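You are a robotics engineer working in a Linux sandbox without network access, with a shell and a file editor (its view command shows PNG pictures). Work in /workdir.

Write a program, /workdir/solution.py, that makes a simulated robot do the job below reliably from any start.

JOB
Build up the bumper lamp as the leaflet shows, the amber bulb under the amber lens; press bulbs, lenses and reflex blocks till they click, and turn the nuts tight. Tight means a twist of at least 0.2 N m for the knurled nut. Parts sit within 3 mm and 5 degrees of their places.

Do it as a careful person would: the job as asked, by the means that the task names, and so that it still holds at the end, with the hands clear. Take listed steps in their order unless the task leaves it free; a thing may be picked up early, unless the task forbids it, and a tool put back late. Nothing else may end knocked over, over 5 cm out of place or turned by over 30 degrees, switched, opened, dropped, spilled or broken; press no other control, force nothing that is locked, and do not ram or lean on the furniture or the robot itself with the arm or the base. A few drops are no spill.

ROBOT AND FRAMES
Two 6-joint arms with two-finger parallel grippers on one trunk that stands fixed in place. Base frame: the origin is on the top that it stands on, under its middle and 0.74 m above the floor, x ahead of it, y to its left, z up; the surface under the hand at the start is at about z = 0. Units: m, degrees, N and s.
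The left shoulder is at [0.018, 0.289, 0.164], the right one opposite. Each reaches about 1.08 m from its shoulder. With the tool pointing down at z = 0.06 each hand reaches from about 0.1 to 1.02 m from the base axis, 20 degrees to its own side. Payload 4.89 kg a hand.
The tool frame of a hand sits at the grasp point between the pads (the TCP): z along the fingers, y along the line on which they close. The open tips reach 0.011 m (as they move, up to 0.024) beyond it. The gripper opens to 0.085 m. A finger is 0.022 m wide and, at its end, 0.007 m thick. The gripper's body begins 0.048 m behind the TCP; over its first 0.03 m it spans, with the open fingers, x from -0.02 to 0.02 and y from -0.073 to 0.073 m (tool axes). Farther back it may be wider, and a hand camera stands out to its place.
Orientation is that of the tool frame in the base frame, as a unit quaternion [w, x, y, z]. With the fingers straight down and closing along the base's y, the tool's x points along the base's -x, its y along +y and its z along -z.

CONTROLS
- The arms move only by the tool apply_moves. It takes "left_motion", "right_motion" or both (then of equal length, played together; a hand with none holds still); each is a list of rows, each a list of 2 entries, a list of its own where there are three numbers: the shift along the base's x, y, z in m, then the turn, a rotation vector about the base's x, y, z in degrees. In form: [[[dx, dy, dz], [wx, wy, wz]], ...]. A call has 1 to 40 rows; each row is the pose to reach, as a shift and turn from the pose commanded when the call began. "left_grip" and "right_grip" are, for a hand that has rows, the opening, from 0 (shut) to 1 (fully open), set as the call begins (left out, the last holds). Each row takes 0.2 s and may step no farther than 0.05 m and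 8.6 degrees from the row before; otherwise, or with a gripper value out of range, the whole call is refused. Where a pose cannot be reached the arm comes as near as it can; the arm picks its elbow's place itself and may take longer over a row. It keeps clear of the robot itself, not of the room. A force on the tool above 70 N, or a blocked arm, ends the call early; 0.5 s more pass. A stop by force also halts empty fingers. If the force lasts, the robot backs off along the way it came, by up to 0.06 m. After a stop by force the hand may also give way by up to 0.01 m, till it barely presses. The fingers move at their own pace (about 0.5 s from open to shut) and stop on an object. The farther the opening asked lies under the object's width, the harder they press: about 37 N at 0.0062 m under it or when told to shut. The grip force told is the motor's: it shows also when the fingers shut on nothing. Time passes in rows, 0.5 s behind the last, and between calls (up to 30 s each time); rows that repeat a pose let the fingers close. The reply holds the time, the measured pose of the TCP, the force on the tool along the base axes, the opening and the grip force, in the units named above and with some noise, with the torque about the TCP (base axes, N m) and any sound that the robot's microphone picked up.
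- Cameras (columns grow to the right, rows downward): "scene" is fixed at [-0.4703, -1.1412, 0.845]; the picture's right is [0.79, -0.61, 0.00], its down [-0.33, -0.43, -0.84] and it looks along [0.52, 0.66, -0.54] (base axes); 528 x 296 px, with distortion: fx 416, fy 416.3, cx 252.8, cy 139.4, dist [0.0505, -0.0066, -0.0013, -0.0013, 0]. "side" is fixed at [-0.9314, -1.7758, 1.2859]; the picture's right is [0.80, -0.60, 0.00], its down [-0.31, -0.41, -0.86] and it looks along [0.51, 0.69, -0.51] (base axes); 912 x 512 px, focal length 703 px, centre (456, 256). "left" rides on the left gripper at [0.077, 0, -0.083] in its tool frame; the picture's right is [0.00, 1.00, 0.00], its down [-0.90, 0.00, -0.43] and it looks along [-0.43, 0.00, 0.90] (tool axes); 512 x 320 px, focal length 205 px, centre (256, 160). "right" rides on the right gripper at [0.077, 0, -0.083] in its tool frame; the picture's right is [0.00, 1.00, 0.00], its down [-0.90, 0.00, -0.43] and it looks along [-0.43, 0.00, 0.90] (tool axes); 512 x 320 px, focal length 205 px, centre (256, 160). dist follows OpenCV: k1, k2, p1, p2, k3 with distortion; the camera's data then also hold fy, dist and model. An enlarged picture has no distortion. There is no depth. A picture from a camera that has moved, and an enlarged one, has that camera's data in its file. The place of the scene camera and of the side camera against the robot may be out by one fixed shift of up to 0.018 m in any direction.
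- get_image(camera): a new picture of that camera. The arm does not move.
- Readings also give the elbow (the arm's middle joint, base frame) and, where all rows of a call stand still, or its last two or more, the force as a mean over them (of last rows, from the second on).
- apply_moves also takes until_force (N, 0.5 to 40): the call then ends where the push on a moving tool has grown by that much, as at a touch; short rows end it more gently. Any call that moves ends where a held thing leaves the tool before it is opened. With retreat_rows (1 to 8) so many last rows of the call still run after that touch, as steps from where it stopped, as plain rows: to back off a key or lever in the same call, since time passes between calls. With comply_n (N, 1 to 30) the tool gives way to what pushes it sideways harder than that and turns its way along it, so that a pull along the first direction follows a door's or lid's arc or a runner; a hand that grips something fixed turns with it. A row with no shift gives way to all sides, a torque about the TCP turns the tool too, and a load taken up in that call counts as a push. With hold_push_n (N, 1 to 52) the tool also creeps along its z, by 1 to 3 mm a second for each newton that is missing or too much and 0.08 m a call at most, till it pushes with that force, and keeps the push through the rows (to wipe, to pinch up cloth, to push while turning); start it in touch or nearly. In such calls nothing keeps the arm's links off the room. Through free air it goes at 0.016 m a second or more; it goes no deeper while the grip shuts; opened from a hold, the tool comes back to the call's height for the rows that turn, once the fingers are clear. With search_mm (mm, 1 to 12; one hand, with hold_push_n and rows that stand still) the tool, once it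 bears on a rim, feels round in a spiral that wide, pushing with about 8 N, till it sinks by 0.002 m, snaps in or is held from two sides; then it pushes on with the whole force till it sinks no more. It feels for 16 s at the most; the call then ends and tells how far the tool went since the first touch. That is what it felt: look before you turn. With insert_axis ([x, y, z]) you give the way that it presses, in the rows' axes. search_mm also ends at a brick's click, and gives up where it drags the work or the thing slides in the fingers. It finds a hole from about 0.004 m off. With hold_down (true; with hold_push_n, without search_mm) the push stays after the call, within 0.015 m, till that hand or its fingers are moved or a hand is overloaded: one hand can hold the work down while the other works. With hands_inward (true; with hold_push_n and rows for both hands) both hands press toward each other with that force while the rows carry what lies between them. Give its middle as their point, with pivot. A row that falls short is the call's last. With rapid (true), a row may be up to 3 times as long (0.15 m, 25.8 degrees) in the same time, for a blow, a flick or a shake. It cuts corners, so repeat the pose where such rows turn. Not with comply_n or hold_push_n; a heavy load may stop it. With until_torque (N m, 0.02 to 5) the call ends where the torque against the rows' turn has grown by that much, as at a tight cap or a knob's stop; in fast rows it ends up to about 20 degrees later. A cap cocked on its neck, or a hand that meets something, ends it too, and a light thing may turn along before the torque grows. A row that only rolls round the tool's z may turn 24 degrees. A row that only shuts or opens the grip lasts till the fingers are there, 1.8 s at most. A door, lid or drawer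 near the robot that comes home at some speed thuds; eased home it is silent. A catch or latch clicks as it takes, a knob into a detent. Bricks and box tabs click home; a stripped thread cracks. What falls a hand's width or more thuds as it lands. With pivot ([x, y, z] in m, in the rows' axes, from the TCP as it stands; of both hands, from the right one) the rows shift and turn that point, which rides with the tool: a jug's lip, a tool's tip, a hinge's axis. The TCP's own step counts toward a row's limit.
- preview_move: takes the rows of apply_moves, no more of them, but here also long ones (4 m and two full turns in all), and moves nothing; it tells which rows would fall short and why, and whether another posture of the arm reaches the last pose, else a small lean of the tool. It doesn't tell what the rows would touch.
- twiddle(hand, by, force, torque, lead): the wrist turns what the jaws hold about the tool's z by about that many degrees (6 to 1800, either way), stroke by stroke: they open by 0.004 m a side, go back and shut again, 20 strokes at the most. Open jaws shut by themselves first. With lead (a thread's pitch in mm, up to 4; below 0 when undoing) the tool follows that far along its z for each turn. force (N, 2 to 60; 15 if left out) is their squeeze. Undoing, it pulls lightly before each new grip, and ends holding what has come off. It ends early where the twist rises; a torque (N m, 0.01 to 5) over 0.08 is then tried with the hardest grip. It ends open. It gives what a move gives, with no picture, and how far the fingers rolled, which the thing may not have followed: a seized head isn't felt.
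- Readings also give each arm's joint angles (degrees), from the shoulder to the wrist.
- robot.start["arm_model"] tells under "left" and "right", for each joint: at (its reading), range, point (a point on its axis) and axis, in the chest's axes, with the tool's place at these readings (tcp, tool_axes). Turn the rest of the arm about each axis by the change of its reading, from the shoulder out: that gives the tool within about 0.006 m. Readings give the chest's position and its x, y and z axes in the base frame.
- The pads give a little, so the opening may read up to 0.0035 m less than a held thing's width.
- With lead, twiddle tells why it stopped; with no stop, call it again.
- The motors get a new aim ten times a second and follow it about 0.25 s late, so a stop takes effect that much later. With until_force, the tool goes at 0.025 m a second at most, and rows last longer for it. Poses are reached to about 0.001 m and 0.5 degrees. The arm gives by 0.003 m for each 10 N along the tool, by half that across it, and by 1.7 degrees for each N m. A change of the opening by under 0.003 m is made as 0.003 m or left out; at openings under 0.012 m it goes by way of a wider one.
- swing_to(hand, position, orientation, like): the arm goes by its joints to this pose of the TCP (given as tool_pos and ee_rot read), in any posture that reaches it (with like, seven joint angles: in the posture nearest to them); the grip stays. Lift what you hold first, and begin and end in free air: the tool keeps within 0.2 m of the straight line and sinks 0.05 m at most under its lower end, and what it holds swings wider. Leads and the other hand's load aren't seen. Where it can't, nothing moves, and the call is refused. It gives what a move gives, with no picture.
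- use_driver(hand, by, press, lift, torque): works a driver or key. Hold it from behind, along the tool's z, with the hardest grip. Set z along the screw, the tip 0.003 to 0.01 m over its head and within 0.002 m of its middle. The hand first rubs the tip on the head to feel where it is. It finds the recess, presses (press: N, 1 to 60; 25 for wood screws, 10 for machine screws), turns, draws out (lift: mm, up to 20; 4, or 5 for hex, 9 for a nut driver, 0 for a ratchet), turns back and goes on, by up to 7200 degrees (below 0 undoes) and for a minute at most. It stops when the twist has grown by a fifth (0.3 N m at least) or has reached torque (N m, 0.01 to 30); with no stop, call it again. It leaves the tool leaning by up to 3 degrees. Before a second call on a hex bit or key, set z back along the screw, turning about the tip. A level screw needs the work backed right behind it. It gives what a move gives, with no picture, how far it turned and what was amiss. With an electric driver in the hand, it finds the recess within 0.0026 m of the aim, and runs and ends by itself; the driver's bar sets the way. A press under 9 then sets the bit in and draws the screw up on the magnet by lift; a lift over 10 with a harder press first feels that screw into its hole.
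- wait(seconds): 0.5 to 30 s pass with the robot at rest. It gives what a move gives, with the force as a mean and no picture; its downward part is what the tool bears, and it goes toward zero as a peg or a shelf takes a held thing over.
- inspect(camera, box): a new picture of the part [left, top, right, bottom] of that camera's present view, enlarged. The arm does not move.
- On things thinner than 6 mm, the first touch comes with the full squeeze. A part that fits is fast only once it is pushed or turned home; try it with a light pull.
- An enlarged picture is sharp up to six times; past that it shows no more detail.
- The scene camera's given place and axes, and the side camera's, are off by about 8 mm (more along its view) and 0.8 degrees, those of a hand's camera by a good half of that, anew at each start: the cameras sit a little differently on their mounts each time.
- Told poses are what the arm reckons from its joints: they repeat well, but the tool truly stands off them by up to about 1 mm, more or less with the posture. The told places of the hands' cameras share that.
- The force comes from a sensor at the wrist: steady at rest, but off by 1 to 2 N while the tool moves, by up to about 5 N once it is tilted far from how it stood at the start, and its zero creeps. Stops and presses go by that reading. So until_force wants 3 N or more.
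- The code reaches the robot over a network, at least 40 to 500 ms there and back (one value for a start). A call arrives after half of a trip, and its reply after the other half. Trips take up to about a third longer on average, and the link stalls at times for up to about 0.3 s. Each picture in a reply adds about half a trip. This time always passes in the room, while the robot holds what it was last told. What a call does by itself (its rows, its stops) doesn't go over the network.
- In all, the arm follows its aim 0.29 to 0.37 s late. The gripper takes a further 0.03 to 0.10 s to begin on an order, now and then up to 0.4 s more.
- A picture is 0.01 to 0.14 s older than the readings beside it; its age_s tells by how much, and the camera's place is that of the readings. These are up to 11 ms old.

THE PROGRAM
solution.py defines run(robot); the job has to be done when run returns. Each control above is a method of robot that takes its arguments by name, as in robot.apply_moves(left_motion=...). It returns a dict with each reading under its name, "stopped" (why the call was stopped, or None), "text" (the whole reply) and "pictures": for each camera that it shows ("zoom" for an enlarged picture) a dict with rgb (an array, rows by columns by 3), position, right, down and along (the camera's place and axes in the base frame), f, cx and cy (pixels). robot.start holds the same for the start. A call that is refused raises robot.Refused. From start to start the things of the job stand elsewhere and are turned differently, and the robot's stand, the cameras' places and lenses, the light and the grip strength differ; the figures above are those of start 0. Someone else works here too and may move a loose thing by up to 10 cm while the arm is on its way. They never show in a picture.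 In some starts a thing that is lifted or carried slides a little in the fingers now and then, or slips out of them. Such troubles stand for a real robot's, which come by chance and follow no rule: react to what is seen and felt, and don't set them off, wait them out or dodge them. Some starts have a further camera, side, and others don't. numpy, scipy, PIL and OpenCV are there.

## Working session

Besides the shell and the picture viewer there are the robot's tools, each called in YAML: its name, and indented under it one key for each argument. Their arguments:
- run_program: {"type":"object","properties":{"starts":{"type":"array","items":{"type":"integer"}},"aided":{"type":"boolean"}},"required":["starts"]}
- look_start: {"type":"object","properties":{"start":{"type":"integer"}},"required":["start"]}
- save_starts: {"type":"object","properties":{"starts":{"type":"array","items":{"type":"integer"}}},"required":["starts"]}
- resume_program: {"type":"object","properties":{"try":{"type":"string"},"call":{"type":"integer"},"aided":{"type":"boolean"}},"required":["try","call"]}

Start 0 reads:
time_s: 0.0
left_tool_pos: [0.5483, 0.1212, 0.2943]
left_ee_rot: [0.001, -0.001, 1.0, 0.0]
left_force: [0.0, 0.0, 0.0]
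left_ft_torque: [0.0, 0.0, 0.0]
left_opening: 0.0851
left_finger_force: 0.0
left_joint angles: [17.9, 9.0, 0.0, 87.9, 97.0, 90.0, 18.0]
left_elbow: [0.122, 0.393, 0.5842]
right_tool_pos: [0.5942, -0.5413, 0.3648]
right_ee_rot: [0.001, 0.0, 1.0, 0.0]
right_force: [0.0, 0.0, 0.0]
right_ft_torque: [0.0, 0.0, 0.0]
right_opening: 0.0851
right_finger_force: 0.1
right_joint angles: [-26.9, 5.3, 0.0, 81.8, 87.2, 90.0, -26.9]
right_elbow: [0.0981, -0.4321, 0.5871]
chest position: [0.0001, -0.0002, 0.164]
chest axes: [[1.0, -0.0002, 0.0], [0.0002, 1.0, 0.0], [0.0, 0.0, 1.0]]
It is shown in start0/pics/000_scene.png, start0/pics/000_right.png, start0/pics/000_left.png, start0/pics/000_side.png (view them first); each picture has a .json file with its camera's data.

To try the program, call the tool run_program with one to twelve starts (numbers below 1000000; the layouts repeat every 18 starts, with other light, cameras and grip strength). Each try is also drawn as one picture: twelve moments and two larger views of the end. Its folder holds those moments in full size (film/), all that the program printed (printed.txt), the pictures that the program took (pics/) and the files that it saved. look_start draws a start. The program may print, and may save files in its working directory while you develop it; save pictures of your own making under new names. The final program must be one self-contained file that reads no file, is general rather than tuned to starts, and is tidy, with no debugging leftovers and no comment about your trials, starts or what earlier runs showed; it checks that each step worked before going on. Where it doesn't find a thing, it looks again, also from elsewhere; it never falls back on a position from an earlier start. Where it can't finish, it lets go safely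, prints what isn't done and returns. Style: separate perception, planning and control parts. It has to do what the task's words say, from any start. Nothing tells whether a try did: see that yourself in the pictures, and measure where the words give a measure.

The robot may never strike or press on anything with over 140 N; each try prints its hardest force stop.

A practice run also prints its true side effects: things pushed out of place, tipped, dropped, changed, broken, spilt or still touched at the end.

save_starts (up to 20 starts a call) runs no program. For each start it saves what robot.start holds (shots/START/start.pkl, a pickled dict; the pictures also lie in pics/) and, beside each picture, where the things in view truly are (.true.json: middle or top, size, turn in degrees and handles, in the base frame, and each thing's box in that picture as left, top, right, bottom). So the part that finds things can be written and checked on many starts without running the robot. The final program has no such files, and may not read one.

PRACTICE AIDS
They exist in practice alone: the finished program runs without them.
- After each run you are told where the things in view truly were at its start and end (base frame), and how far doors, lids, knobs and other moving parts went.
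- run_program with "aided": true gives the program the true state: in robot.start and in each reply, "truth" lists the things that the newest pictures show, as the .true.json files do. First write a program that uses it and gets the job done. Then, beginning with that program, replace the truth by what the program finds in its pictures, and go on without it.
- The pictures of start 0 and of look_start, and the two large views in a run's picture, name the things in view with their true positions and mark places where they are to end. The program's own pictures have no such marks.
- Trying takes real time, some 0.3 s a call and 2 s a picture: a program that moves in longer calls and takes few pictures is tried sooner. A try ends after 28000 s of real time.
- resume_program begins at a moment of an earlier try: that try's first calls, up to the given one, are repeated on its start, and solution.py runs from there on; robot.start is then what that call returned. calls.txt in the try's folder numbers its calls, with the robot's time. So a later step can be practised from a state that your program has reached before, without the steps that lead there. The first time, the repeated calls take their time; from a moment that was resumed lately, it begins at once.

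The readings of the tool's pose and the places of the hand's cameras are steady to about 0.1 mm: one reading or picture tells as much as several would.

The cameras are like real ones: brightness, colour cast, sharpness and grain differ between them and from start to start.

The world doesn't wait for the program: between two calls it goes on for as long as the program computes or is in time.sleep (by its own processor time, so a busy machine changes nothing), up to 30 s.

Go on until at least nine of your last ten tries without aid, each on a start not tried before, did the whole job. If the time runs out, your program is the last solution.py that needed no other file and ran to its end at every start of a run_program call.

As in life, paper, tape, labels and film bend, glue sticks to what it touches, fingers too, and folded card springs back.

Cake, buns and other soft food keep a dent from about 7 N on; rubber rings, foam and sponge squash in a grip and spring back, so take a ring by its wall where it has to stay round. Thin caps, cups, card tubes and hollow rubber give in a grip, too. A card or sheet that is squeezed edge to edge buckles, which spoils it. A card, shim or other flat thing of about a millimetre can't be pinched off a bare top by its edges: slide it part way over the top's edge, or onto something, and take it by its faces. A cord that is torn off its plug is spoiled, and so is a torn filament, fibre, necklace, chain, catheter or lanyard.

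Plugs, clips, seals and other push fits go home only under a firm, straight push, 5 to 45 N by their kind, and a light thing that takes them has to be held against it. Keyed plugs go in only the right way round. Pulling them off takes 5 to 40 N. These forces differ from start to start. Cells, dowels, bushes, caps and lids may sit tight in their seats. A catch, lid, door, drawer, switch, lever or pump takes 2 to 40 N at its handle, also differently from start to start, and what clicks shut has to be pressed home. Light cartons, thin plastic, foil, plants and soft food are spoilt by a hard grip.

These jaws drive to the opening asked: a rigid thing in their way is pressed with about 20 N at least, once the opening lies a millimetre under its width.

```bash
cd /workdir; ls -laR . | head -50; cat start0/pics/*.json; nproc; free -g; python3 -c "import cv2, scipy, numpy, sys; print(cv2.__version__, scipy.__version__, numpy.__version__, sys.version)"
```

```text
.:
total 16
drwxr-xr-x  4 agent agent 4096 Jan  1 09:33 .
drwxr-xr-x 22 root  root  4096 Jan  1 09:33 ..
drwxr-xr-x  2 agent agent 4096 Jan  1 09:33 pics
drwxr-xr-x  3 agent agent 4096 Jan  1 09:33 start0

./pics:
total 8
drwxr-xr-x 2 agent agent 4096 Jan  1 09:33 .
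drwxr-xr-x 4 agent agent 4096 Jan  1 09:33 ..

./start0:
total 12
drwxr-xr-x 3 agent agent 4096 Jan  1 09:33 .
drwxr-xr-x 4 agent agent 4096 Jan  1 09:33 ..
drwxr-xr-x 2 agent agent 4096 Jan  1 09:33 pics

./start0/pics:
total 1300
drwxr-xr-x 2 agent agent   4096 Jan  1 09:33 .
drwxr-xr-x 3 agent agent   4096 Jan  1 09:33 ..
-rw-r--r-- 1 agent agent    193 Jan  1  1970 000_left.json
-rw-r--r-- 1 agent agent 219287 Jan  1  1970 000_left.png
-rw-r--r-- 1 agent agent    197 Jan  1  1970 000_right.json
-rw-r--r-- 1 agent agent 186223 Jan  1  1970 000_right.png
-rw-r--r-- 1 agent agent    278 Jan  1  1970 000_scene.json
-rw-r--r-- 1 agent agent 238389 Jan  1  1970 000_scene.png
-rw-r--r-- 1 agent agent    198 Jan  1  1970 000_side.json
-rw-r--r-- 1 agent agent 652373 Jan  1  1970 000_side.png
{"position": [0.4706, 0.1214, 0.378], "right": [-0.0004, 1.0, -0.0013], "down": [0.902, 0.0009, 0.4316], "along": [0.4316, -0.001, -0.902], "f": 205.4, "cx": 256.0, "cy": 160.0, "age_s": 0.017}{"position": [0.5179, -0.541, 0.4482], "right": [0.0007, 1.0, -0.0011], "down": [0.9021, -0.0002, 0.4316], "along": [0.4316, -0.0013, -0.9021], "f": 205.4, "cx": 256.0, "cy": 160.0, "age_s": 0.048}{"position": [-0.4703, -1.1412, 0.845], "right": [0.7888, -0.6146, 0.0], "down": [-0.3337, -0.4283, -0.8397], "along": [0.5161, 0.6624, -0.543], "f": 416.0, "cx": 252.8, "cy": 139.4, "fy": 416.3, "dist": [0.0505, -0.0066, -0.0013, -0.0013, 0], "model": "radial", "age_s": 0.088}{"position": [-0.9314, -1.7758, 1.2859], "right": [0.8015, -0.598, 0.0], "down": [-0.3057, -0.4097, -0.8595], "along": [0.514, 0.6888, -0.5112], "f": 703.4, "cx": 456.0, "cy": 256.0, "age_s": 0.092}2
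               total        used        free      shared  buff/cache   available
Mem:               3           0           3           0           0           3
Swap:              0           0           0
4.12.0 1.16.1 2.3.5 3.13.15 (main, Aug  5 2026, 12:25:43) [GCC 15.3.0]
```

View /workdir/start0/pics/000_scene.png

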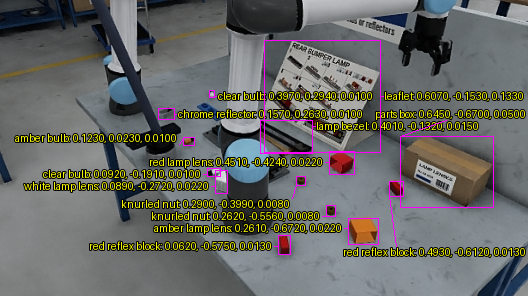

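View /workdir/start0/pics/000_right.png

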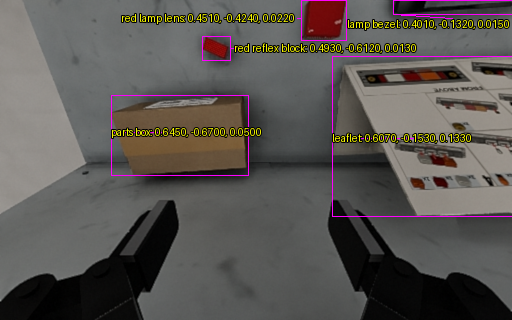

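View /workdir/start0/pics/000_left.png

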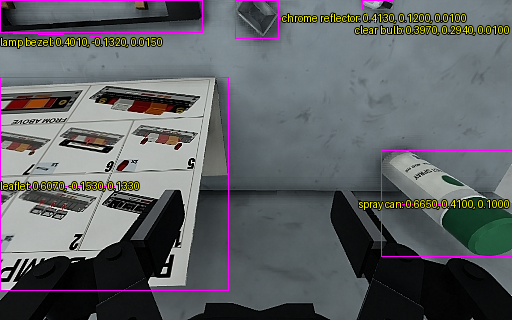

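View /workdir/start0/pics/000_side.png

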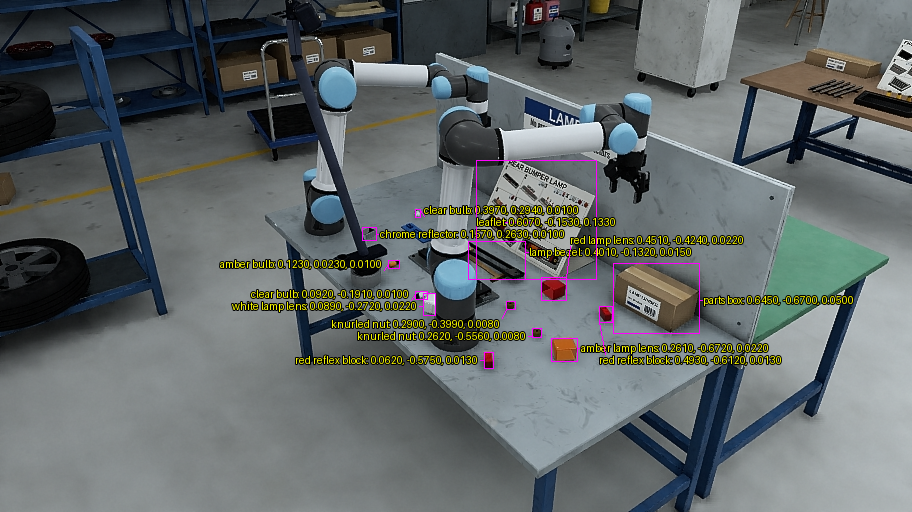

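save_starts:
  starts: [0,1,2,3,4,5,6,7,8,9,10,11,12,13,14,15,16,17]

```text
shots/0: start.pkl, pics/000_scene.true.json, pics/000_right.true.json, pics/000_left.true.json, pics/000_side.true.json
shots/1: start.pkl, pics/000_scene.true.json, pics/000_right.true.json, pics/000_left.true.json, pics/000_side.true.json
shots/2: start.pkl, pics/000_scene.true.json, pics/000_right.true.json, pics/000_left.true.json, pics/000_side.true.json
shots/3: start.pkl, pics/000_scene.true.json, pics/000_right.true.json, pics/000_left.true.json, pics/000_side.true.json
shots/4: start.pkl, pics/000_scene.true.json, pics/000_right.true.json, pics/000_left.true.json, pics/000_side.true.json
shots/5: start.pkl, pics/000_scene.true.json, pics/000_right.true.json, pics/000_left.true.json, pics/000_side.true.json
shots/6: start.pkl, pics/000_scene.true.json, pics/000_right.true.json, pics/000_left.true.json, pics/000_side.true.json
shots/7: start.pkl, pics/000_scene.true.json, pics/000_right.true.json, pics/000_left.true.json, pics/000_side.true.json
shots/8: start.pkl, pics/000_scene.true.json, pics/000_right.true.json, pics/000_left.true.json, pics/000_side.true.json
shots/9: start.pkl, pics/000_scene.true.json, pics/000_right.true.json, pics/000_left.true.json, pics/000_side.true.json
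shots/10: start.pkl, pics/000_scene.true.json, pics/000_right.true.json, pics/000_left.true.json, pics/000_side.true.json
shots/11: start.pkl, pics/000_scene.true.json, pics/000_right.true.json, pics/000_left.true.json, pics/000_side.true.json
shots/12: start.pkl, pics/000_scene.true.json, pics/000_right.true.json, pics/000_left.true.json, pics/000_side.true.json
shots/13: start.pkl, pics/000_scene.true.json, pics/000_right.true.json, pics/000_left.true.json, pics/000_side.true.json
shots/14: start.pkl, pics/000_scene.true.json, pics/000_right.true.json, pics/000_left.true.json, pics/000_side.true.json
shots/15: start.pkl, pics/000_scene.true.json, pics/000_right.true.json, pics/000_left.true.json, pics/000_side.true.json
shots/16: start.pkl, pics/000_scene.true.json, pics/000_right.true.json, pics/000_left.true.json, pics/000_side.true.json
shots/17: start.pkl, pics/000_scene.true.json, pics/000_right.true.json, pics/000_left.true.json, pics/000_side.true.json
```

```bash
cd /workdir; ls shots/0 shots/0/pics; cat shots/0/pics/000_side.true.json; echo; python3 -c "
import pickle
d=pickle.load(open('shots/0/start.pkl','rb'))
for k,v in d.items():
    if k=='pictures': print({c:{a:(b.shape if hasattr(b,'shape') else b) for a,b in p.items()} for c,p in v.items()})
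    else: print(k,repr(v))
"
```

```text
shots/0:
pics
start.pkl

shots/0/pics:
000_left.json
000_left.png
000_left.true.json
000_right.json
000_right.png
000_right.true.json
000_scene.json
000_scene.png
000_scene.true.json
000_side.json
000_side.png
000_side.true.json
{"time_s": 0.0, "things": [{"name": "chrome reflector", "centre": [0.157, 0.263, 0.01], "size": [0.052, 0.035, 0.02], "yaw": -166.0, "tilt": 0, "foot_top_z": [0.0, 0.02], "box": [362, 227, 376, 240]}, {"name": "chrome reflector", "centre": [0.413, 0.12, 0.01], "size": [0.052, 0.035, 0.02], "yaw": 53.0, "tilt": 0, "foot_top_z": [0.0, 0.02]}, {"name": "lamp bezel", "centre": [0.401, -0.132, 0.015], "size": [0.336, 0.058, 0.012], "yaw": 93.0, "tilt": 11, "foot_top_z": [0.0, 0.03], "box": [468, 241, 525, 279]}, {"name": "amber bulb", "centre": [0.123, 0.023, 0.01], "size": [0.02, 0.02, 0.042], "yaw": -84.0, "tilt": 90, "foot_top_z": [-0.003, 0.022], "box": [388, 260, 399, 268]}, {"name": "clear bulb", "centre": [0.092, -0.191, 0.01], "size": [0.02, 0.02, 0.042], "yaw": 85.0, "tilt": 90, "foot_top_z": [-0.003, 0.022], "box": [415, 291, 427, 299]}, {"name": "clear bulb", "centre": [0.397, 0.294, 0.01], "size": [0.02, 0.02, 0.042], "yaw": -18.0, "tilt": 90, "foot_top_z": [-0.003, 0.022], "box": [415, 209, 420, 217]}, {"name": "amber lamp lens", "centre": [0.261, -0.672, 0.022], "size": [0.06, 0.043, 0.054], "yaw": 151.0, "tilt": 90, "foot_top_z": [0.0, 0.043], "box": [551, 338, 577, 361]}, {"name": "red lamp lens", "centre": [0.451, -0.424, 0.022], "size": [0.06, 0.043, 0.054], "yaw": 88.0, "tilt": 90, "foot_top_z": [0.0, 0.043], "box": [541, 277, 566, 300]}, {"name": "white lamp lens", "centre": [0.089, -0.272, 0.022], "size": [0.06, 0.043, 0.054], "yaw": -62.0, "tilt": 90, "foot_top_z": [0.0, 0.043], "box": [423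, 293, 435, 315]}, {"name": "red reflex block", "centre": [0.493, -0.612, 0.013], "size": [0.022, 0.043, 0.026], "yaw": 158.0, "tilt": 0, "foot_top_z": [0.0, 0.026], "box": [599, 306, 612, 322]}, {"name": "red reflex block", "centre": [0.062, -0.575, 0.013], "size": [0.022, 0.043, 0.026], "yaw": -34.0, "tilt": 0, "foot_top_z": [0.0, 0.026], "box": [484, 352, 493, 368]}, {"name": "knurled nut", "centre": [0.29, -0.399, 0.008], "size": [0.026, 0.025, 0.015], "yaw": 87.0, "tilt": 0, "foot_top_z": [0.0, 0.015], "box": [506, 301, 515, 309]}, {"name": "knurled nut", "centre": [0.262, -0.556, 0.008], "size": [0.026, 0.025, 0.015], "yaw": 104.0, "tilt": 0, "foot_top_z": [0.0, 0.015], "box": [532, 328, 541, 337]}, {"name": "parts box", "centre": [0.645, -0.67, 0.05], "size": [0.22, 0.12, 0.1], "yaw": -86.0, "tilt": 0, "foot_top_z": [0.0, 0.1], "box": [613, 263, 699, 333]}, {"name": "leaflet", "centre": [0.607, -0.153, 0.133], "size": [0.42, 0.193, 0.265], "yaw": -87.0, "tilt": 0, "foot_top_z": [0.0, 0.265], "box": [476, 160, 596, 279]}, {"name": "spray can", "centre": [0.665, 0.41, 0.1], "size": [0.065, 0.065, 0.2], "yaw": -96.0, "tilt": 0, "foot_top_z": [0.0, 0.2]}]}
stopped None
text 'time_s: 0.0\nleft_tool_pos: [0.5483, 0.1212, 0.2943]\nleft_ee_rot: [0.001, -0.001, 1.0, 0.0]\nleft_force: [0.0, 0.0, 0.0]\nleft_ft_torque: [0.0, 0.0, 0.0]\nleft_opening: 0.0851\nleft_finger_force: 0.0\nleft_joint angles: [17.9, 9.0, 0.0, 87.9, 97.0, 90.0, 18.0]\nleft_elbow: [0.122, 0.393, 0.5842]\nright_tool_pos: [0.5942, -0.5413, 0.3648]\nright_ee_rot: [0.001, 0.0, 1.0, 0.0]\nright_force: [0.0, 0.0, 0.0]\nright_ft_torque: [0.0, 0.0, 0.0]\nright_opening: 0.0851\nright_finger_force: 0.1\nright_joint angles: [-26.9, 5.3, 0.0, 81.8, 87.2, 90.0, -26.9]\nright_elbow: [0.0981, -0.4321, 0.5871]\nchest position: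 [0.0001, -0.0002, 0.164]\nchest axes: [[1.0, -0.0002, 0.0], [0.0002, 1.0, 0.0], [0.0, 0.0, 1.0]]'
time_s 0.0
left_tool_pos [0.5483, 0.1212, 0.2943]
left_ee_rot [0.001, -0.001, 1.0, 0.0]
left_force [0.0, 0.0, 0.0]
left_ft_torque [0.0, 0.0, 0.0]
left_opening 0.0851
left_finger_force 0.0
left_joint angles [17.9, 9.0, 0.0, 87.9, 97.0, 90.0, 18.0]
left_elbow [0.122, 0.393, 0.5842]
right_tool_pos [0.5942, -0.5413, 0.3648]
right_ee_rot [0.001, 0.0, 1.0, 0.0]
right_force [0.0, 0.0, 0.0]
right_ft_torque [0.0, 0.0, 0.0]
right_opening 0.0851
right_finger_force 0.1
right_joint angles [-26.9, 5.3, 0.0, 81.8, 87.2, 90.0, -26.9]
right_elbow [0.0981, -0.4321, 0.5871]
chest position [0.0001, -0.0002, 0.164]
chest axes [[1.0, -0.0002, 0.0], [0.0002, 1.0, 0.0], [0.0, 0.0, 1.0]]
{'scene': {'position': (3,), 'right': (3,), 'down': (3,), 'along': (3,), 'f': 416.0, 'cx': 252.8, 'cy': 139.4, 'fy': 416.3, 'dist': (5,), 'model': 'radial', 'age_s': 0.088, 'rgb': (296, 528, 3)}, 'right': {'position': (3,), 'right': (3,), 'down': (3,), 'along': (3,), 'f': 205.4, 'cx': 256.0, 'cy': 160.0, 'age_s': 0.048, 'rgb': (320, 512, 3)}, 'left': {'position': (3,), 'right': (3,), 'down': (3,), 'along': (3,), 'f': 205.4, 'cx': 256.0, 'cy': 160.0, 'age_s': 0.017, 'rgb': (320, 512, 3)}, 'side': {'position': (3,), 'right': (3,), 'down': (3,), 'along': (3,), 'f': 703.4, 'cx': 456.0, 'cy': 256.0, 'age_s': 0.092, 'rgb': (512, 912, 3)}}
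arm_model {'left': {'at': [17.92, 9.05, 0.0, 87.9, 97.04, 89.99, 17.98], 'range': [[-170.0, 170.0], [-95.0, 112.0], [0.0, 0.0], [2.0, 164.0], [-66.0, 273.0], [-170.0, 170.0], [-175.0, 175.0]], 'point': [[0.06, 0.42, 0.0], [0.0175, 0.2887, 0.0], [0.0175, 0.2887, 0.0], [0.1214, 0.3928, 0.4197], [0.4917, 0.273, 0.3724], [0.4526, 0.1522, 0.3724], [0.5479, 0.1214, 0.2725]], 'axis': [[0.0, 0.0, -1.0], [0.3077, 0.9515, 0.0], [0.0, 0.0, 0.0], [0.3077, 0.9515, 0.0], [-0.3077, -0.9515, 0.0], [0.9515, -0.3077, 0.0017], [-0.0016, 0.0006, 1.0]], 'slides': [False, False, False, False, False, False, False], 'tcp': [0.5482, 0.1213, 0.1305], 'tool_axes': [[-1.0, -0.0011, -0.0016], [-0.0011, 1.0, -0.0006], [0.0016, -0.0006, -1.0]]}, 'right': {'at': [-26.93, 5.32, 0.0, 81.82, 87.22, 89.98, -26.93], 'range': [[-170.0, 170.0], [-95.0, 112.0], [0.0, 0.0], [2.0, 164.0], [-66.0, 273.0], [-170.0, 170.0], [-175.0, 175.0]], 'point': [[0.06, -0.42, 0.0], [0.1225, -0.297, 0.0], [0.1225, -0.297, 0.0], [0.0983, -0.4316, 0.4232], [0.4474, -0.6089, 0.4427], [0.5049, -0.4957, 0.4427], [0.5942, -0.541, 0.3429]], 'axis': [[0.0, 0.0, 1.0], [0.4529, 0.8916, 0.0], [0.0, 0.0, 0.0], [0.4529, 0.8916, 0.0], [-0.4529, -0.8916, 0.0], [-0.8916, 0.4529, -0.0013], [0.0014, -0.0002, -1.0]], 'slides': [False, False, False, False, False, False, False], 'tcp': [0.5944, -0.541, 0.2008], 'tool_axes': [[-1.0, 0.0, -0.0014], [0.0, 1.0, -0.0002], [0.0014, -0.0002, -1.0]]}}
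```

```bash
cd /workdir; python3 -c "
import json,pickle
for s in range(18):
    th={}
    for c in ['scene','side','left','right']:
        try: t=json.load(open(f'shots/{s}/pics/000_{c}.true.json'))
        except: print('no',c); continue
        for x in t['things']:
            th[(x['name'],tuple(x['centre']))]=x
    d=pickle.load(open(f'shots/{s}/start.pkl','rb'))
    print('---',s,d['left_tool_pos'],d['right_tool_pos'],d['chest position'], d['pictures']['scene']['position'])
    print('; '.join(f\"{x['name']} {x['centre']} y{x['yaw']:.0f} t{x['tilt']}\" for x in sorted(th.values(),key=lambda x:x['name'])) if s<5 else len(th))
"; cat shots/0/pics/000_scene.true.json | head -c 600
```

```text
--- 0 [0.5483, 0.1212, 0.2943] [0.5942, -0.5413, 0.3648] [0.0001, -0.0002, 0.164] [-0.4703 -1.1412  0.845 ]
amber bulb [0.123, 0.023, 0.01] y-84 t90; amber lamp lens [0.261, -0.672, 0.022] y151 t90; chrome reflector [0.157, 0.263, 0.01] y-166 t0; chrome reflector [0.413, 0.12, 0.01] y53 t0; clear bulb [0.092, -0.191, 0.01] y85 t90; clear bulb [0.397, 0.294, 0.01] y-18 t90; knurled nut [0.29, -0.399, 0.008] y87 t0; knurled nut [0.262, -0.556, 0.008] y104 t0; lamp bezel [0.401, -0.132, 0.015] y93 t11; leaflet [0.607, -0.153, 0.133] y-87 t0; parts box [0.645, -0.67, 0.05] y-86 t0; red lamp lens [0.451, -0.424, 0.022] y88 t90; red reflex block [0.493, -0.612, 0.013] y158 t0; red reflex block [0.062, -0.575, 0.013] y-34 t0; spray can [0.665, 0.41, 0.1] y-96 t0; white lamp lens [0.089, -0.272, 0.022] y-62 t90
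--- 1 [0.5939, 0.5048, 0.324] [0.5902, -0.1022, 0.2865] [0.0, 0.0001, 0.164] [ 0.3117 -0.7054  0.6832]
amber bulb [0.376, 0.315, 0.01] y174 t90; amber lamp lens [0.281, -0.327, 0.022] y22 t90; chrome reflector [0.133, 0.24, 0.01] y3 t0; chrome reflector [0.437, 0.401, 0.01] y136 t0; chrome reflector [0.179, 0.464, 0.01] y152 t0; clear bulb [0.251, 0.583, 0.01] y-114 t90; clear bulb [0.376, 0.493, 0.01] y22 t90; knurled nut [0.192, -0.059, 0.008] y-108 t0; knurled nut [0.092, -0.215, 0.008] y31 t0; lamp bezel [0.415, -0.031, 0.012] y81 t13; leaflet [0.592, 0.077, 0.133] y-88 t0; red lamp lens [0.088, 0.119, 0.022] y-172 t90; red reflex block [0.296, -0.107, 0.013] y64 t0; red reflex block [0.183, -0.121, 0.013] y49 t0; spray can [0.665, 0.71, 0.1] y-96 t0; white lamp lens [0.396, -0.271, 0.022] y116 t90
--- 2 [0.562, 0.5801, 0.3637] [0.3836, 0.0643, 0.2755] [0.0001, -0.0002, 0.1642] [0.9595 0.0559 0.8542]
amber bulb [0.424, 0.416, 0.01] y-15 t90; amber lamp lens [0.202, -0.169, 0.022] y-170 t90; bezel rest [0.399, 0.208, 0.006] y-104 t0; chrome reflector [0.216, 0.586, 0.01] y56 t0; chrome reflector [0.1, 0.716, 0.01] y-55 t0; chrome reflector [0.401, 0.621, 0.01] y117 t0; clear bulb [0.143, 0.582, 0.01] y-48 t90; clear bulb [0.396, 0.728, 0.01] y-17 t90; knurled nut [0.32, -0.051, 0.008] y78 t0; knurled nut [0.256, -0.297, 0.008] y-154 t0; lamp bezel [0.399, 0.208, 0.018] y-104 t0; red lamp lens [0.412, -0.138, 0.022] y-84 t90; red reflex block [0.262, -0.08, 0.013] y123 t0; red reflex block [0.097, 0.05, 0.013] y65 t0; spray can [0.665, 0.81, 0.1] y-96 t0; white lamp lens [0.143, 0.234, 0.022] y-124 t90
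--- 3 [0.33, 0.5081, 0.3506] [0.4739, 0.0211, 0.3191] [-0.0, 0.0, 0.164] [0.8566 0.6352 0.7373]
amber bulb [0.319, 0.461, 0.01] y167 t90; amber lamp lens [0.337, -0.154, 0.022] y156 t90; bulb stand [0.315, 0.57, 0.008] y-90 t0; chrome reflector [0.435, 0.647, 0.01] y13 t0; chrome reflector [0.254, 0.727, 0.01] y-81 t0; chrome reflector [0.397, 0.502, 0.01] y20 t0; clear bulb [0.22, 0.528, 0.01] y-76 t90; clear bulb [0.332, 0.694, 0.01] y-131 t90; knurled nut [0.44, 0.031, 0.008] y-35 t0; knurled nut [0.25, 0.027, 0.008] y-6 t0; lamp bezel [0.37, 0.25, 0.018] y-90 t0; leaflet [0.592, 0.18, 0.133] y-96 t0; red lamp lens [0.238, -0.048, 0.022] y72 t90; red reflex block [0.265, -0.254, 0.013] y46 t0; red reflex block [0.328, -0.03, 0.013] y-86 t0; white lamp lens [0.021, -0.193, 0.022] y-81 t90
--- 4 [0.3902, 0.4824, 0.2962] [0.3885, 0.0132, 0.3658] [-0.0, -0.0001, 0.164] [0.8121 0.654  1.303 ]
amber bulb [0.384, 0.525, 0.01] y-68 t90; amber lamp lens [0.296, -0.316, 0.022] y129 t90; bulb stand [0.315, 0.47, 0.008] y-90 t0; chrome reflector [0.335, 0.663, 0.01] y-67 t0; chrome reflector [0.237, 0.58, 0.01] y-91 t0; chrome reflector [0.19, 0.468, 0.01] y-87 t0; clear bulb [0.102, 0.535, 0.01] y-162 t90; clear bulb [0.431, 0.427, 0.01] y50 t90; knurled nut [0.261, -0.081, 0.008] y61 t0; knurled nut [0.556, -0.093, 0.008] y-79 t0; lamp bezel [0.362, 0.199, 0.017] y100 t9; leaflet [0.592, 0.225, 0.133] y-89 t0; red lamp lens [0.297, -0.204, 0.022] y121 t90; red reflex block [0.395, -0.334, 0.013] y75 t0; red reflex block [0.117, -0.064, 0.013] y175 t0; white lamp lens [0.056, -0.161, 0.022] y115 t90
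--- 5 [0.3862, -0.0375, 0.3339] [0.2123, -0.9156, 0.2791] [0.0, 0.0002, 0.1641] [-0.088  -0.0219  0.8181]
16
--- 6 [0.5206, 0.6105, 0.3491] [0.4743, 0.0042, 0.3383] [0.0, 0.0001, 0.1639] [0.9052 0.2868 0.8982]
16
--- 7 [0.6214, 0.0809, 0.2863] [0.5044, -0.3276, 0.2588] [0.0, 0.0001, 0.164] [0.5943 0.7921 1.5607]
16
--- 8 [0.4598, 0.1184, 0.2759] [0.3556, -0.8666, 0.3459] [-0.0002, 0.0001, 0.1641] [1.074  0.4361 1.0569]
16
--- 9 [0.4745, -0.0155, 0.275] [0.3505, -0.8916, 0.3043] [0.0001, -0.0, 0.1639] [ 0.9456 -0.3487  0.9394]
16
--- 10 [0.5549, 0.0824, 0.3585] [0.4281, -0.8339, 0.3269] [0.0002, 0.0001, 0.1639] [ 1.0324 -0.7428  1.2811]
16
--- 11 [0.5608, 0.017, 0.3086] [0.2569, -0.9313, 0.272] [0.0, 0.0001, 0.1641] [-0.2804 -1.0616  0.7661]
16
--- 12 [0.5919, 0.3191, 0.3508] [0.5448, -0.1334, 0.3499] [-0.0001, -0.0001, 0.1639] [0.8869 0.0232 0.8265]
16
--- 13 [0.386, -0.0435, 0.3467] [0.3784, -0.5194, 0.3309] [-0.0, 0.0, 0.164] [ 0.8704 -0.549   0.7899]
16
--- 14 [0.4736, 0.036, 0.2998] [0.4979, -0.396, 0.2715] [-0.0001, 0.0001, 0.1642] [0.11   0.7414 0.6949]
16
--- 15 [0.5611, -0.0014, 0.3067] [0.3509, -0.8903, 0.3489] [0.0, 0.0, 0.1641] [ 0.9458 -0.6892  1.3068]
16
--- 16 [0.5489, 0.5319, 0.3302] [0.5603, -0.0305, 0.3497] [0.0, 0.0003, 0.164] [ 0.9605 -0.9397  0.8685]
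16
--- 17 [0.5594, 0.0439, 0.2862] [0.4938, -0.3593, 0.2758] [-0.0001, 0.0001, 0.1639] [ 0.7467 -0.5915  0.8415]
16
{"time_s": 0.0, "things": [{"name": "chrome reflector", "centre": [0.157, 0.263, 0.01], "size": [0.052, 0.035, 0.02], "yaw": -166.0, "tilt": 0, "foot_top_z": [0.0, 0.02], "box": [158, 108, 174, 119]}, {"name": "chrome reflector", "centre": [0.413, 0.12, 0.01], "size": [0.052, 0.035, 0.02], "yaw": 53.0, "tilt": 0, "foot_top_z": [0.0, 0.02]}, {"name": "lamp bezel", "centre": [0.401, -0.132, 0.015], "size": [0.336, 0.058, 0.012], "yaw": 93.0, "tilt": 11, "foot_top_z": [0.0, 0.03], "box": [260, 120, 312, 153]}, {"name": "amber bulb", "centre": [0.123, 0.023, 0.01], "size": [0.02, 0.02, 0.042], "ya
```

look_start:
  start: 1

```text
time_s: 0.0
left_tool_pos: [0.5939, 0.5048, 0.324]
left_ee_rot: [0.0, 0.0, 1.0, 0.0]
left_force: [0.0, 0.0, 0.0]
left_ft_torque: [0.0, 0.0, 0.0]
left_opening: 0.0851
left_finger_force: 0.0
left_joint angles: [-23.4, 4.4, 0.0, 88.8, 93.1, 90.0, -23.4]
left_elbow: [0.0931, 0.4259, 0.5881]
right_tool_pos: [0.5902, -0.1022, 0.2865]
right_ee_rot: [0.0, 0.0, 1.0, 0.0]
right_force: [0.0, 0.0, 0.0]
right_ft_torque: [0.0, 0.0, 0.0]
right_opening: 0.0851
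right_finger_force: 0.1
right_joint angles: [18.4, 15.6, 0.0, 81.0, 96.6, 90.0, 18.4]
right_elbow: [0.1663, -0.377, 0.573]
chest position: [0.0, 0.0001, 0.164]
chest axes: [[1.0, -0.0002, 0.0], [0.0002, 1.0, 0.0], [0.0, 0.0, 1.0]]
pictures: runs/002_start1/pics/000_scene.png, runs/002_start1/pics/000_right.png, runs/002_start1/pics/000_left.png, runs/002_start1/pics/000_side.png
```

View /workdir/runs/002_start1/pics/000_scene.png

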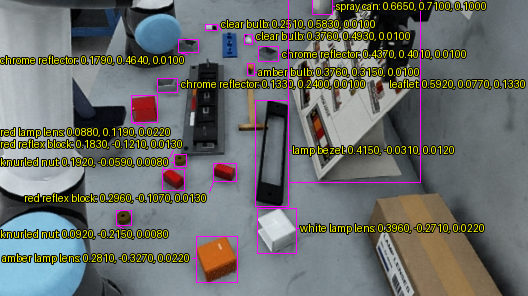

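View /workdir/runs/002_start1/pics/000_side.png

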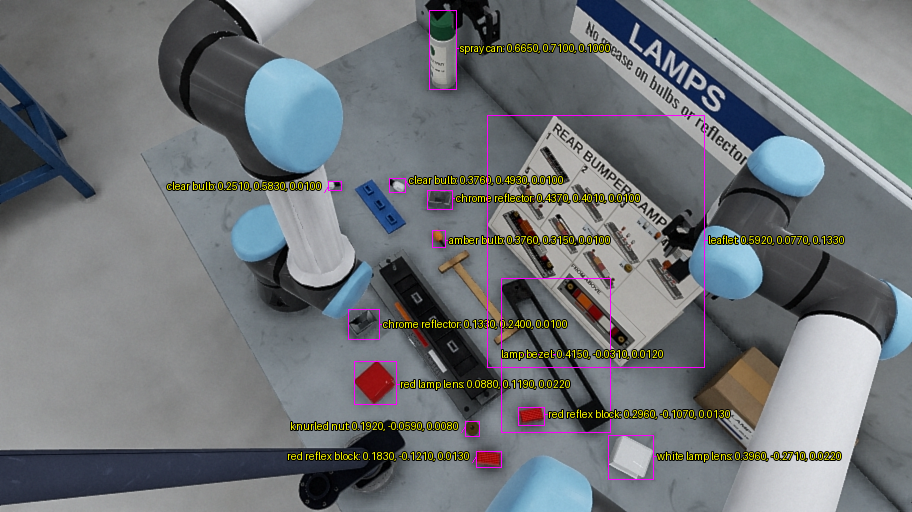

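```bash
cd /workdir; mkdir -p tmp; python3 -c "
import cv2,numpy as np
ims=[]
for s in range(18):
    im=cv2.imread(f'shots/{s}/pics/000_scene.png'); print(im.shape,end=' ')
    im=cv2.resize(im,(528,296)); cv2.putText(im,str(s),(5,25),0,0.9,(0,255,255),2); ims.append(im)
cv2.imwrite('tmp/m0.png',np.vstack([np.hstack(ims[i*3:i*3+3]) for i in range(3)]))
cv2.imwrite('tmp/m1.png',np.vstack([np.hstack(ims[i*3:i*3+3]) for i in range(3,6)]))
"
```

```text
(296, 528, 3) (296, 528, 3) (296, 528, 3) (296, 528, 3) (296, 528, 3) (296, 528, 3) (296, 528, 3) (296, 528, 3) (296, 528, 3) (296, 528, 3) (296, 528, 3) (296, 528, 3) (296, 528, 3) (296, 528, 3) (296, 528, 3) (296, 528, 3) (296, 528, 3) (296, 528, 3) 
```

View /workdir/tmp/m0.png

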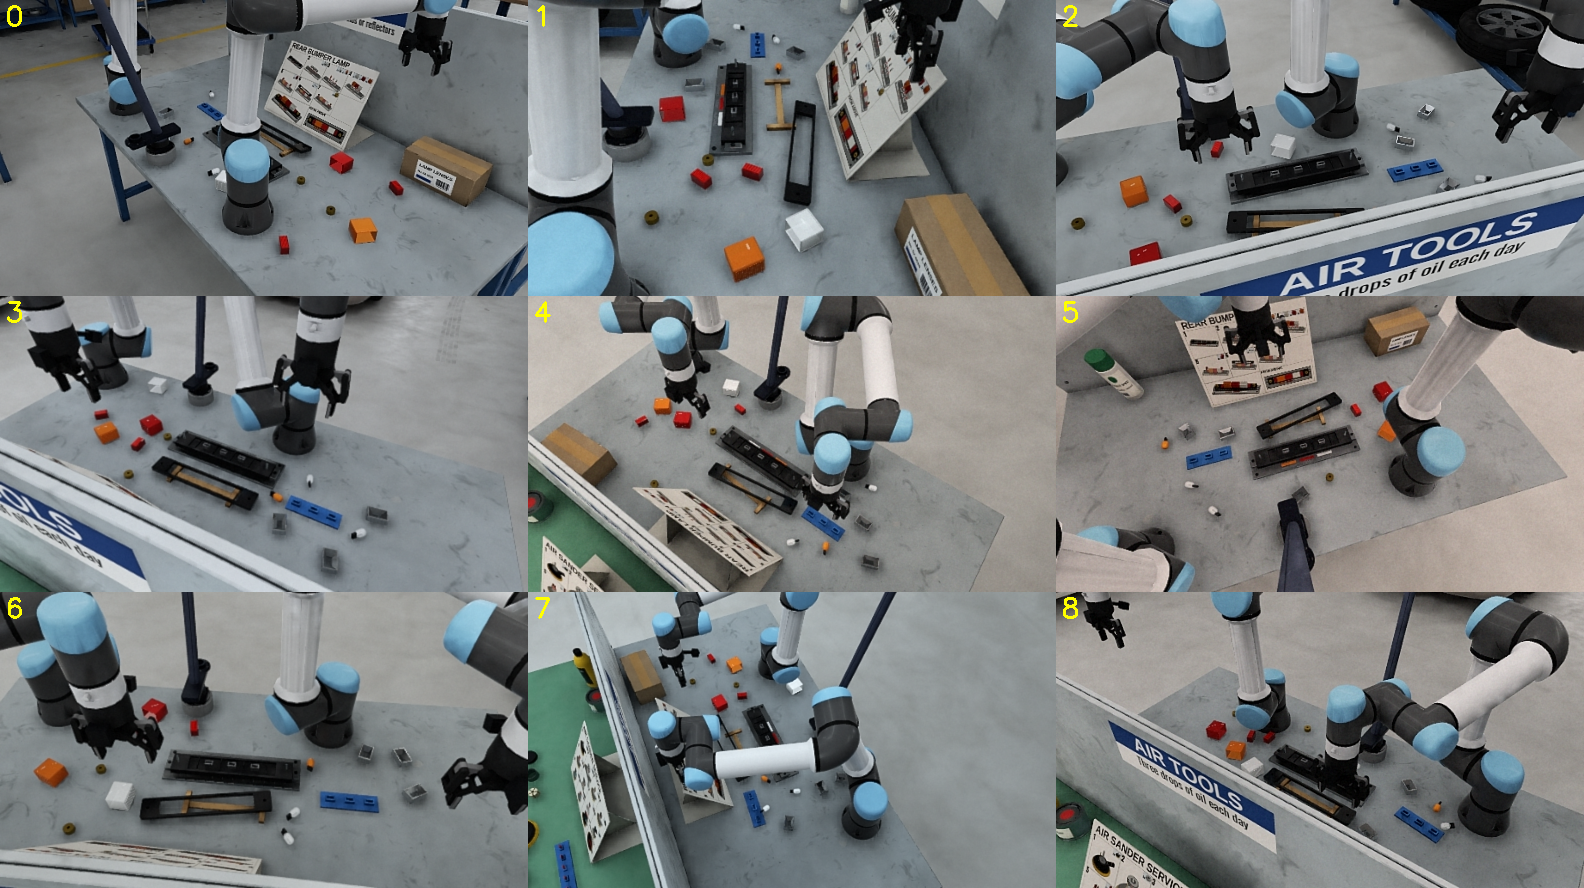

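View /workdir/tmp/m1.png

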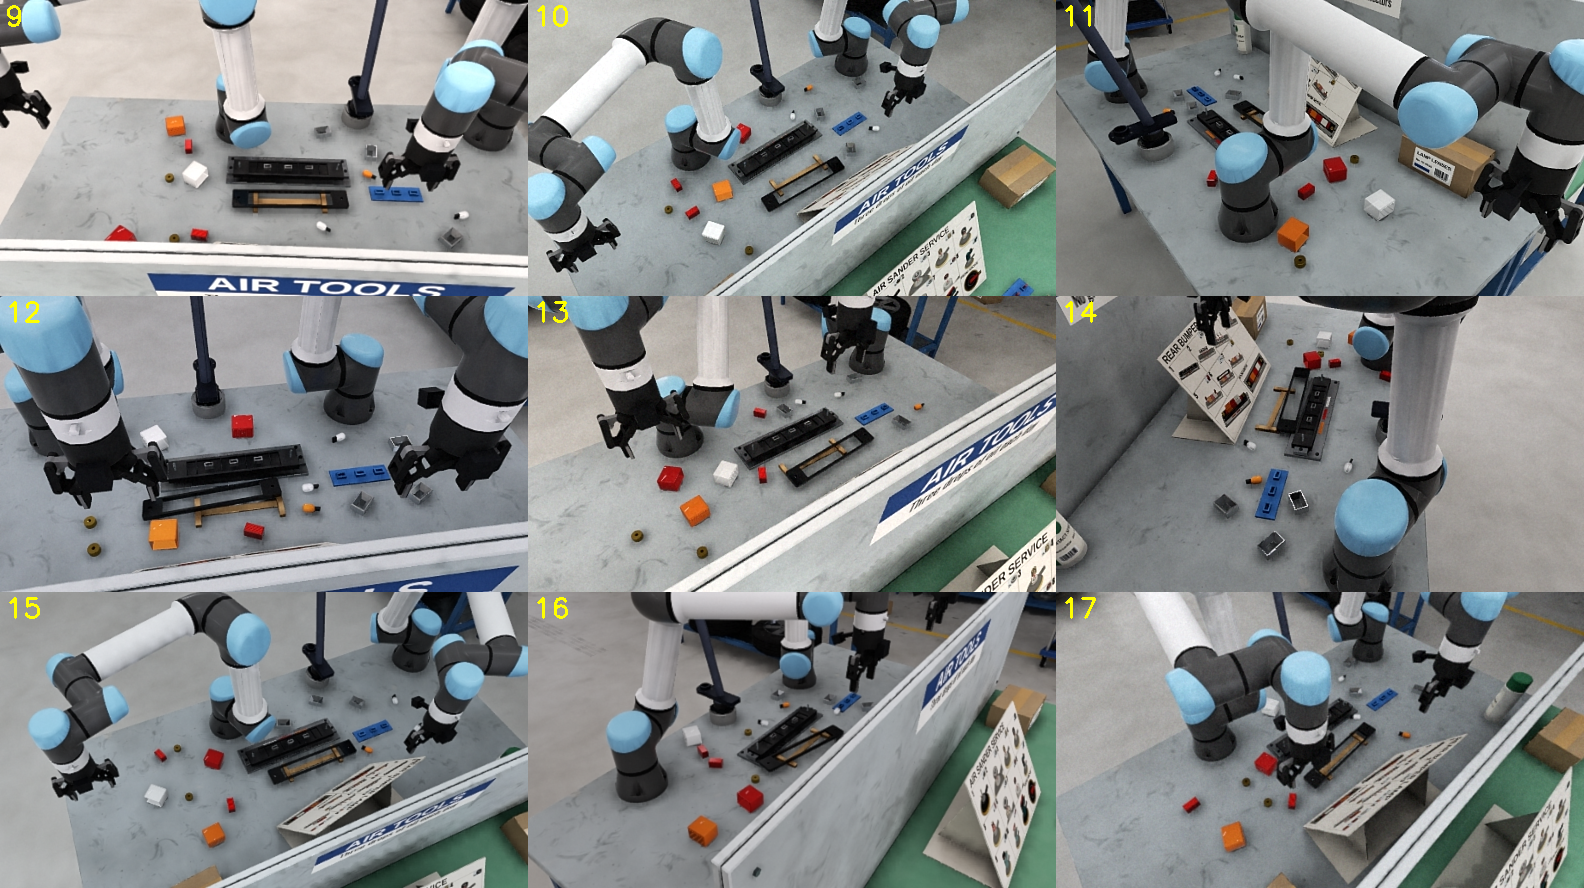

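```bash
cd /workdir; cat > solution.py <<'EOF'
import numpy as np, json
from scipy.spatial.transform import Rotation as Rot

def qR(q): return Rot.from_quat([q[1],q[2],q[3],q[0]])
def run(robot):
    st=robot.start
    print(st.keys())
    print(json.dumps(st.get('truth')))
    r=robot.inspect(camera='side', box=[470,150,610,290])
    print(r['text'])
    print({k:(v if k!='rgb' else v.shape) for k,v in r['pictures']['zoom'].items()})
    # right hand: look at leaflet
    p=np.array(st['right_tool_pos'])
    def go(h,pos,R,cur):
        p0=np.array(cur[h+'_tool_pos']); R0=qR(cur[h+'_ee_rot'])
        d=np.array(pos)-p0; w=(R*R0.inv()).as_rotvec(degrees=True)
        n=int(max(np.linalg.norm(d)/0.045,np.linalg.norm(w)/8,1))+1
        rows=[[list(d*(i+1)/n),list(w*(i+1)/n)] for i in range(n)]
        r=robot.apply_moves(**{h+'_motion':rows})
        print(r['text'], list(r['pictures'].keys()) if 'pictures' in r else None)
        return r
    D=Rot.from_matrix(np.diag([-1,1,-1]))
    r=go('left',[0.45,0.45,0.35],D,st)
    R=Rot.from_euler('y',-30,degrees=True)*D
    r=go('right',[0.42,-0.15,0.30],R,r)
    r=robot.get_image(camera='right'); print(r['text'])
    for b in ([100,0,412,200],[100,100,412,300]):
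        r=robot.inspect(camera='right',box=b)
    print(json.dumps(r.get('truth')))
EOF
```

```text
(no output)
```

run_program:
  starts: [0]
  aided: true

```text
start 0: the program ran to its end; ended at 8 s after 6 calls; force stops 0; side effects: none; picture: runs/003_start0/film.png
truly, at the start (base frame, m): chrome reflector middle [0.157, 0.263, 0.01], turned -166.0 degrees; chrome reflector middle [0.413, 0.12, 0.01], turned 53.0 degrees; lamp bezel middle [0.401, -0.132, 0.015], turned 93.0 degrees; amber bulb middle [0.123, 0.023, 0.01], turned -84.0 degrees; clear bulb middle [0.092, -0.191, 0.01], turned 85.0 degrees; clear bulb middle [0.397, 0.294, 0.01], turned -18.0 degrees; amber lamp lens middle [0.261, -0.672, 0.022], turned 151.0 degrees; red lamp lens middle [0.451, -0.424, 0.022], turned 88.0 degrees; white lamp lens middle [0.089, -0.272, 0.022], turned -62.0 degrees; red reflex block middle [0.493, -0.612, 0.013], turned 158.0 degrees; red reflex block middle [0.062, -0.575, 0.013], turned -34.0 degrees; knurled nut middle [0.29, -0.399, 0.008], turned 87.0 degrees; knurled nut middle [0.262, -0.556, 0.008], turned 104.0 degrees; parts box middle [0.645, -0.67, 0.05], turned -86.0 degrees; leaflet middle [0.607, -0.153, 0.133], turned -87.0 degrees; spray can middle [0.665, 0.41, 0.1], turned -96.0 degrees
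truly, at the end (base frame, m): chrome reflector middle [0.157, 0.263, 0.01], turned -166.0 degrees; chrome reflector middle [0.413, 0.12, 0.01], turned 53.0 degrees; lamp bezel middle [0.401, -0.132, 0.015], turned 93.0 degrees; amber bulb middle [0.123, 0.023, 0.01], turned -84.0 degrees; clear bulb middle [0.092, -0.191, 0.01], turned 85.0 degrees; clear bulb middle [0.397, 0.294, 0.01], turned -18.0 degrees; amber lamp lens middle [0.261, -0.672, 0.022], turned 151.0 degrees; red lamp lens middle [0.451, -0.424, 0.022], turned 88.0 degrees; white lamp lens middle [0.089, -0.272, 0.022], turned -62.0 degrees; red reflex block middle [0.493, -0.612, 0.013], turned 158.0 degrees; red reflex block middle [0.062, -0.575, 0.013], turned -34.0 degrees; knurled nut middle [0.29, -0.399, 0.008], turned 87.0 degrees; knurled nut middle [0.262, -0.556, 0.008], turned 104.0 degrees; leaflet middle [0.607, -0.153, 0.133], turned -87.0 degrees; bezel rest middle [0.37, -0.15, 0.006], turned -90.0 degrees; spray can middle [0.665, 0.41, 0.1], turned -96.0 degrees
ght_elbow: [-0.0599, -0.473, 0.5679]
right joints allow a turn about the tool's z of: [150.0, -190.0]
chest position: [0.0001, -0.0002, 0.164]
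chest axes: [[1.0, 0.0, 0.0], [0.0, 1.0, 0.0], [0.0, 0.0, 1.0]] []
taken
[{"name": "chrome reflector", "centre": [0.157, 0.263, 0.01], "size": [0.052, 0.035, 0.02], "yaw": -166.0, "tilt": 0, "foot_top_z": [0.0, 0.02]}, {"name": "chrome reflector", "centre": [0.413, 0.12, 0.01], "size": [0.052, 0.035, 0.02], "yaw": 53.0, "tilt": 0, "foot_top_z": [0.0, 0.02]}, {"name": "lamp bezel", "centre": [0.401, -0.132, 0.015], "size": [0.336, 0.058, 0.012], "yaw": 93.0, "tilt": 11, "foot_top_z": [0.0, 0.03]}, {"name": "amber bulb", "centre": [0.123, 0.023, 0.01], "size": [0.02, 0.02, 0.042], "yaw": -84.0, "tilt": 90, "foot_top_z": [-0.003, 0.022]}, {"name": "clear bulb", "centre": [0.092, -0.191, 0.01], "size": [0.02, 0.02, 0.042], "yaw": 85.0, "tilt": 90, "foot_top_z": [-0.003, 0.022]}, {"name": "clear bulb", "centre": [0.397, 0.294, 0.01], "size": [0.02, 0.02, 0.042], "yaw": -18.0, "tilt": 90, "foot_top_z": [-0.003, 0.022]}, {"name": "amber lamp lens", "centre": [0.261, -0.672, 0.022], "size": [0.06, 0.043, 0.054], "yaw": 151.0, "tilt": 90, "foot_top_z": [0.0, 0.043]}, {"name": "red lamp lens", "centre": [0.451, -0.424, 0.022], "size": [0.06, 0.043, 0.054], "yaw": 88.0, "tilt": 90, "foot_top_z": [0.0, 0.043]}, {"name": "white lamp lens", "centre": [0.089, -0.272, 0.022], "size": [0.06, 0.043, 0.054], "yaw": -62.0, "tilt": 90, "foot_top_z": [0.0, 0.043]}, {"name": "red reflex block", "centre": [0.493, -0.612, 0.013], "size": [0.022, 0.043, 0.026], "yaw": 158.0, "tilt": 0, "foot_top_z": [0.0, 0.026]}, {"name": "red reflex block", "centre": [0.062, -0.575, 0.013], "size": [0.022, 0.043, 0.026], "yaw": -34.0, "tilt": 0, "foot_top_z": [0.0, 0.026]}, {"name": "knurled nut", "centre": [0.29, -0.399, 0.008], "size": [0.026, 0.025, 0.015], "yaw": 87.0, "tilt": 0, "foot_top_z": [0.0, 0.015]},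 {"name": "knurled nut", "centre": [0.262, -0.556, 0.008], "size": [0.026, 0.025, 0.015], "yaw": 104.0, "tilt": 0, "foot_top_z": [0.0, 0.015]}, {"name": "leaflet", "centre": [0.607, -0.153, 0.133], "size": [0.42, 0.193, 0.265], "yaw": -87.0, "tilt": 0, "foot_top_z": [0.0, 0.265]}, {"name": "bezel rest", "centre": [0.37, -0.15, 0.006], "size": [0.214, 0.075, 0.012], "yaw": -90.0, "tilt": 0, "foot_top_z": [0.0, 0.012]}, {"name": "spray can", "centre": [0.665, 0.41, 0.1], "size": [0.065, 0.065, 0.2], "yaw": -96.0, "tilt": 0, "foot_top_z": [0.0, 0.2]}]
```

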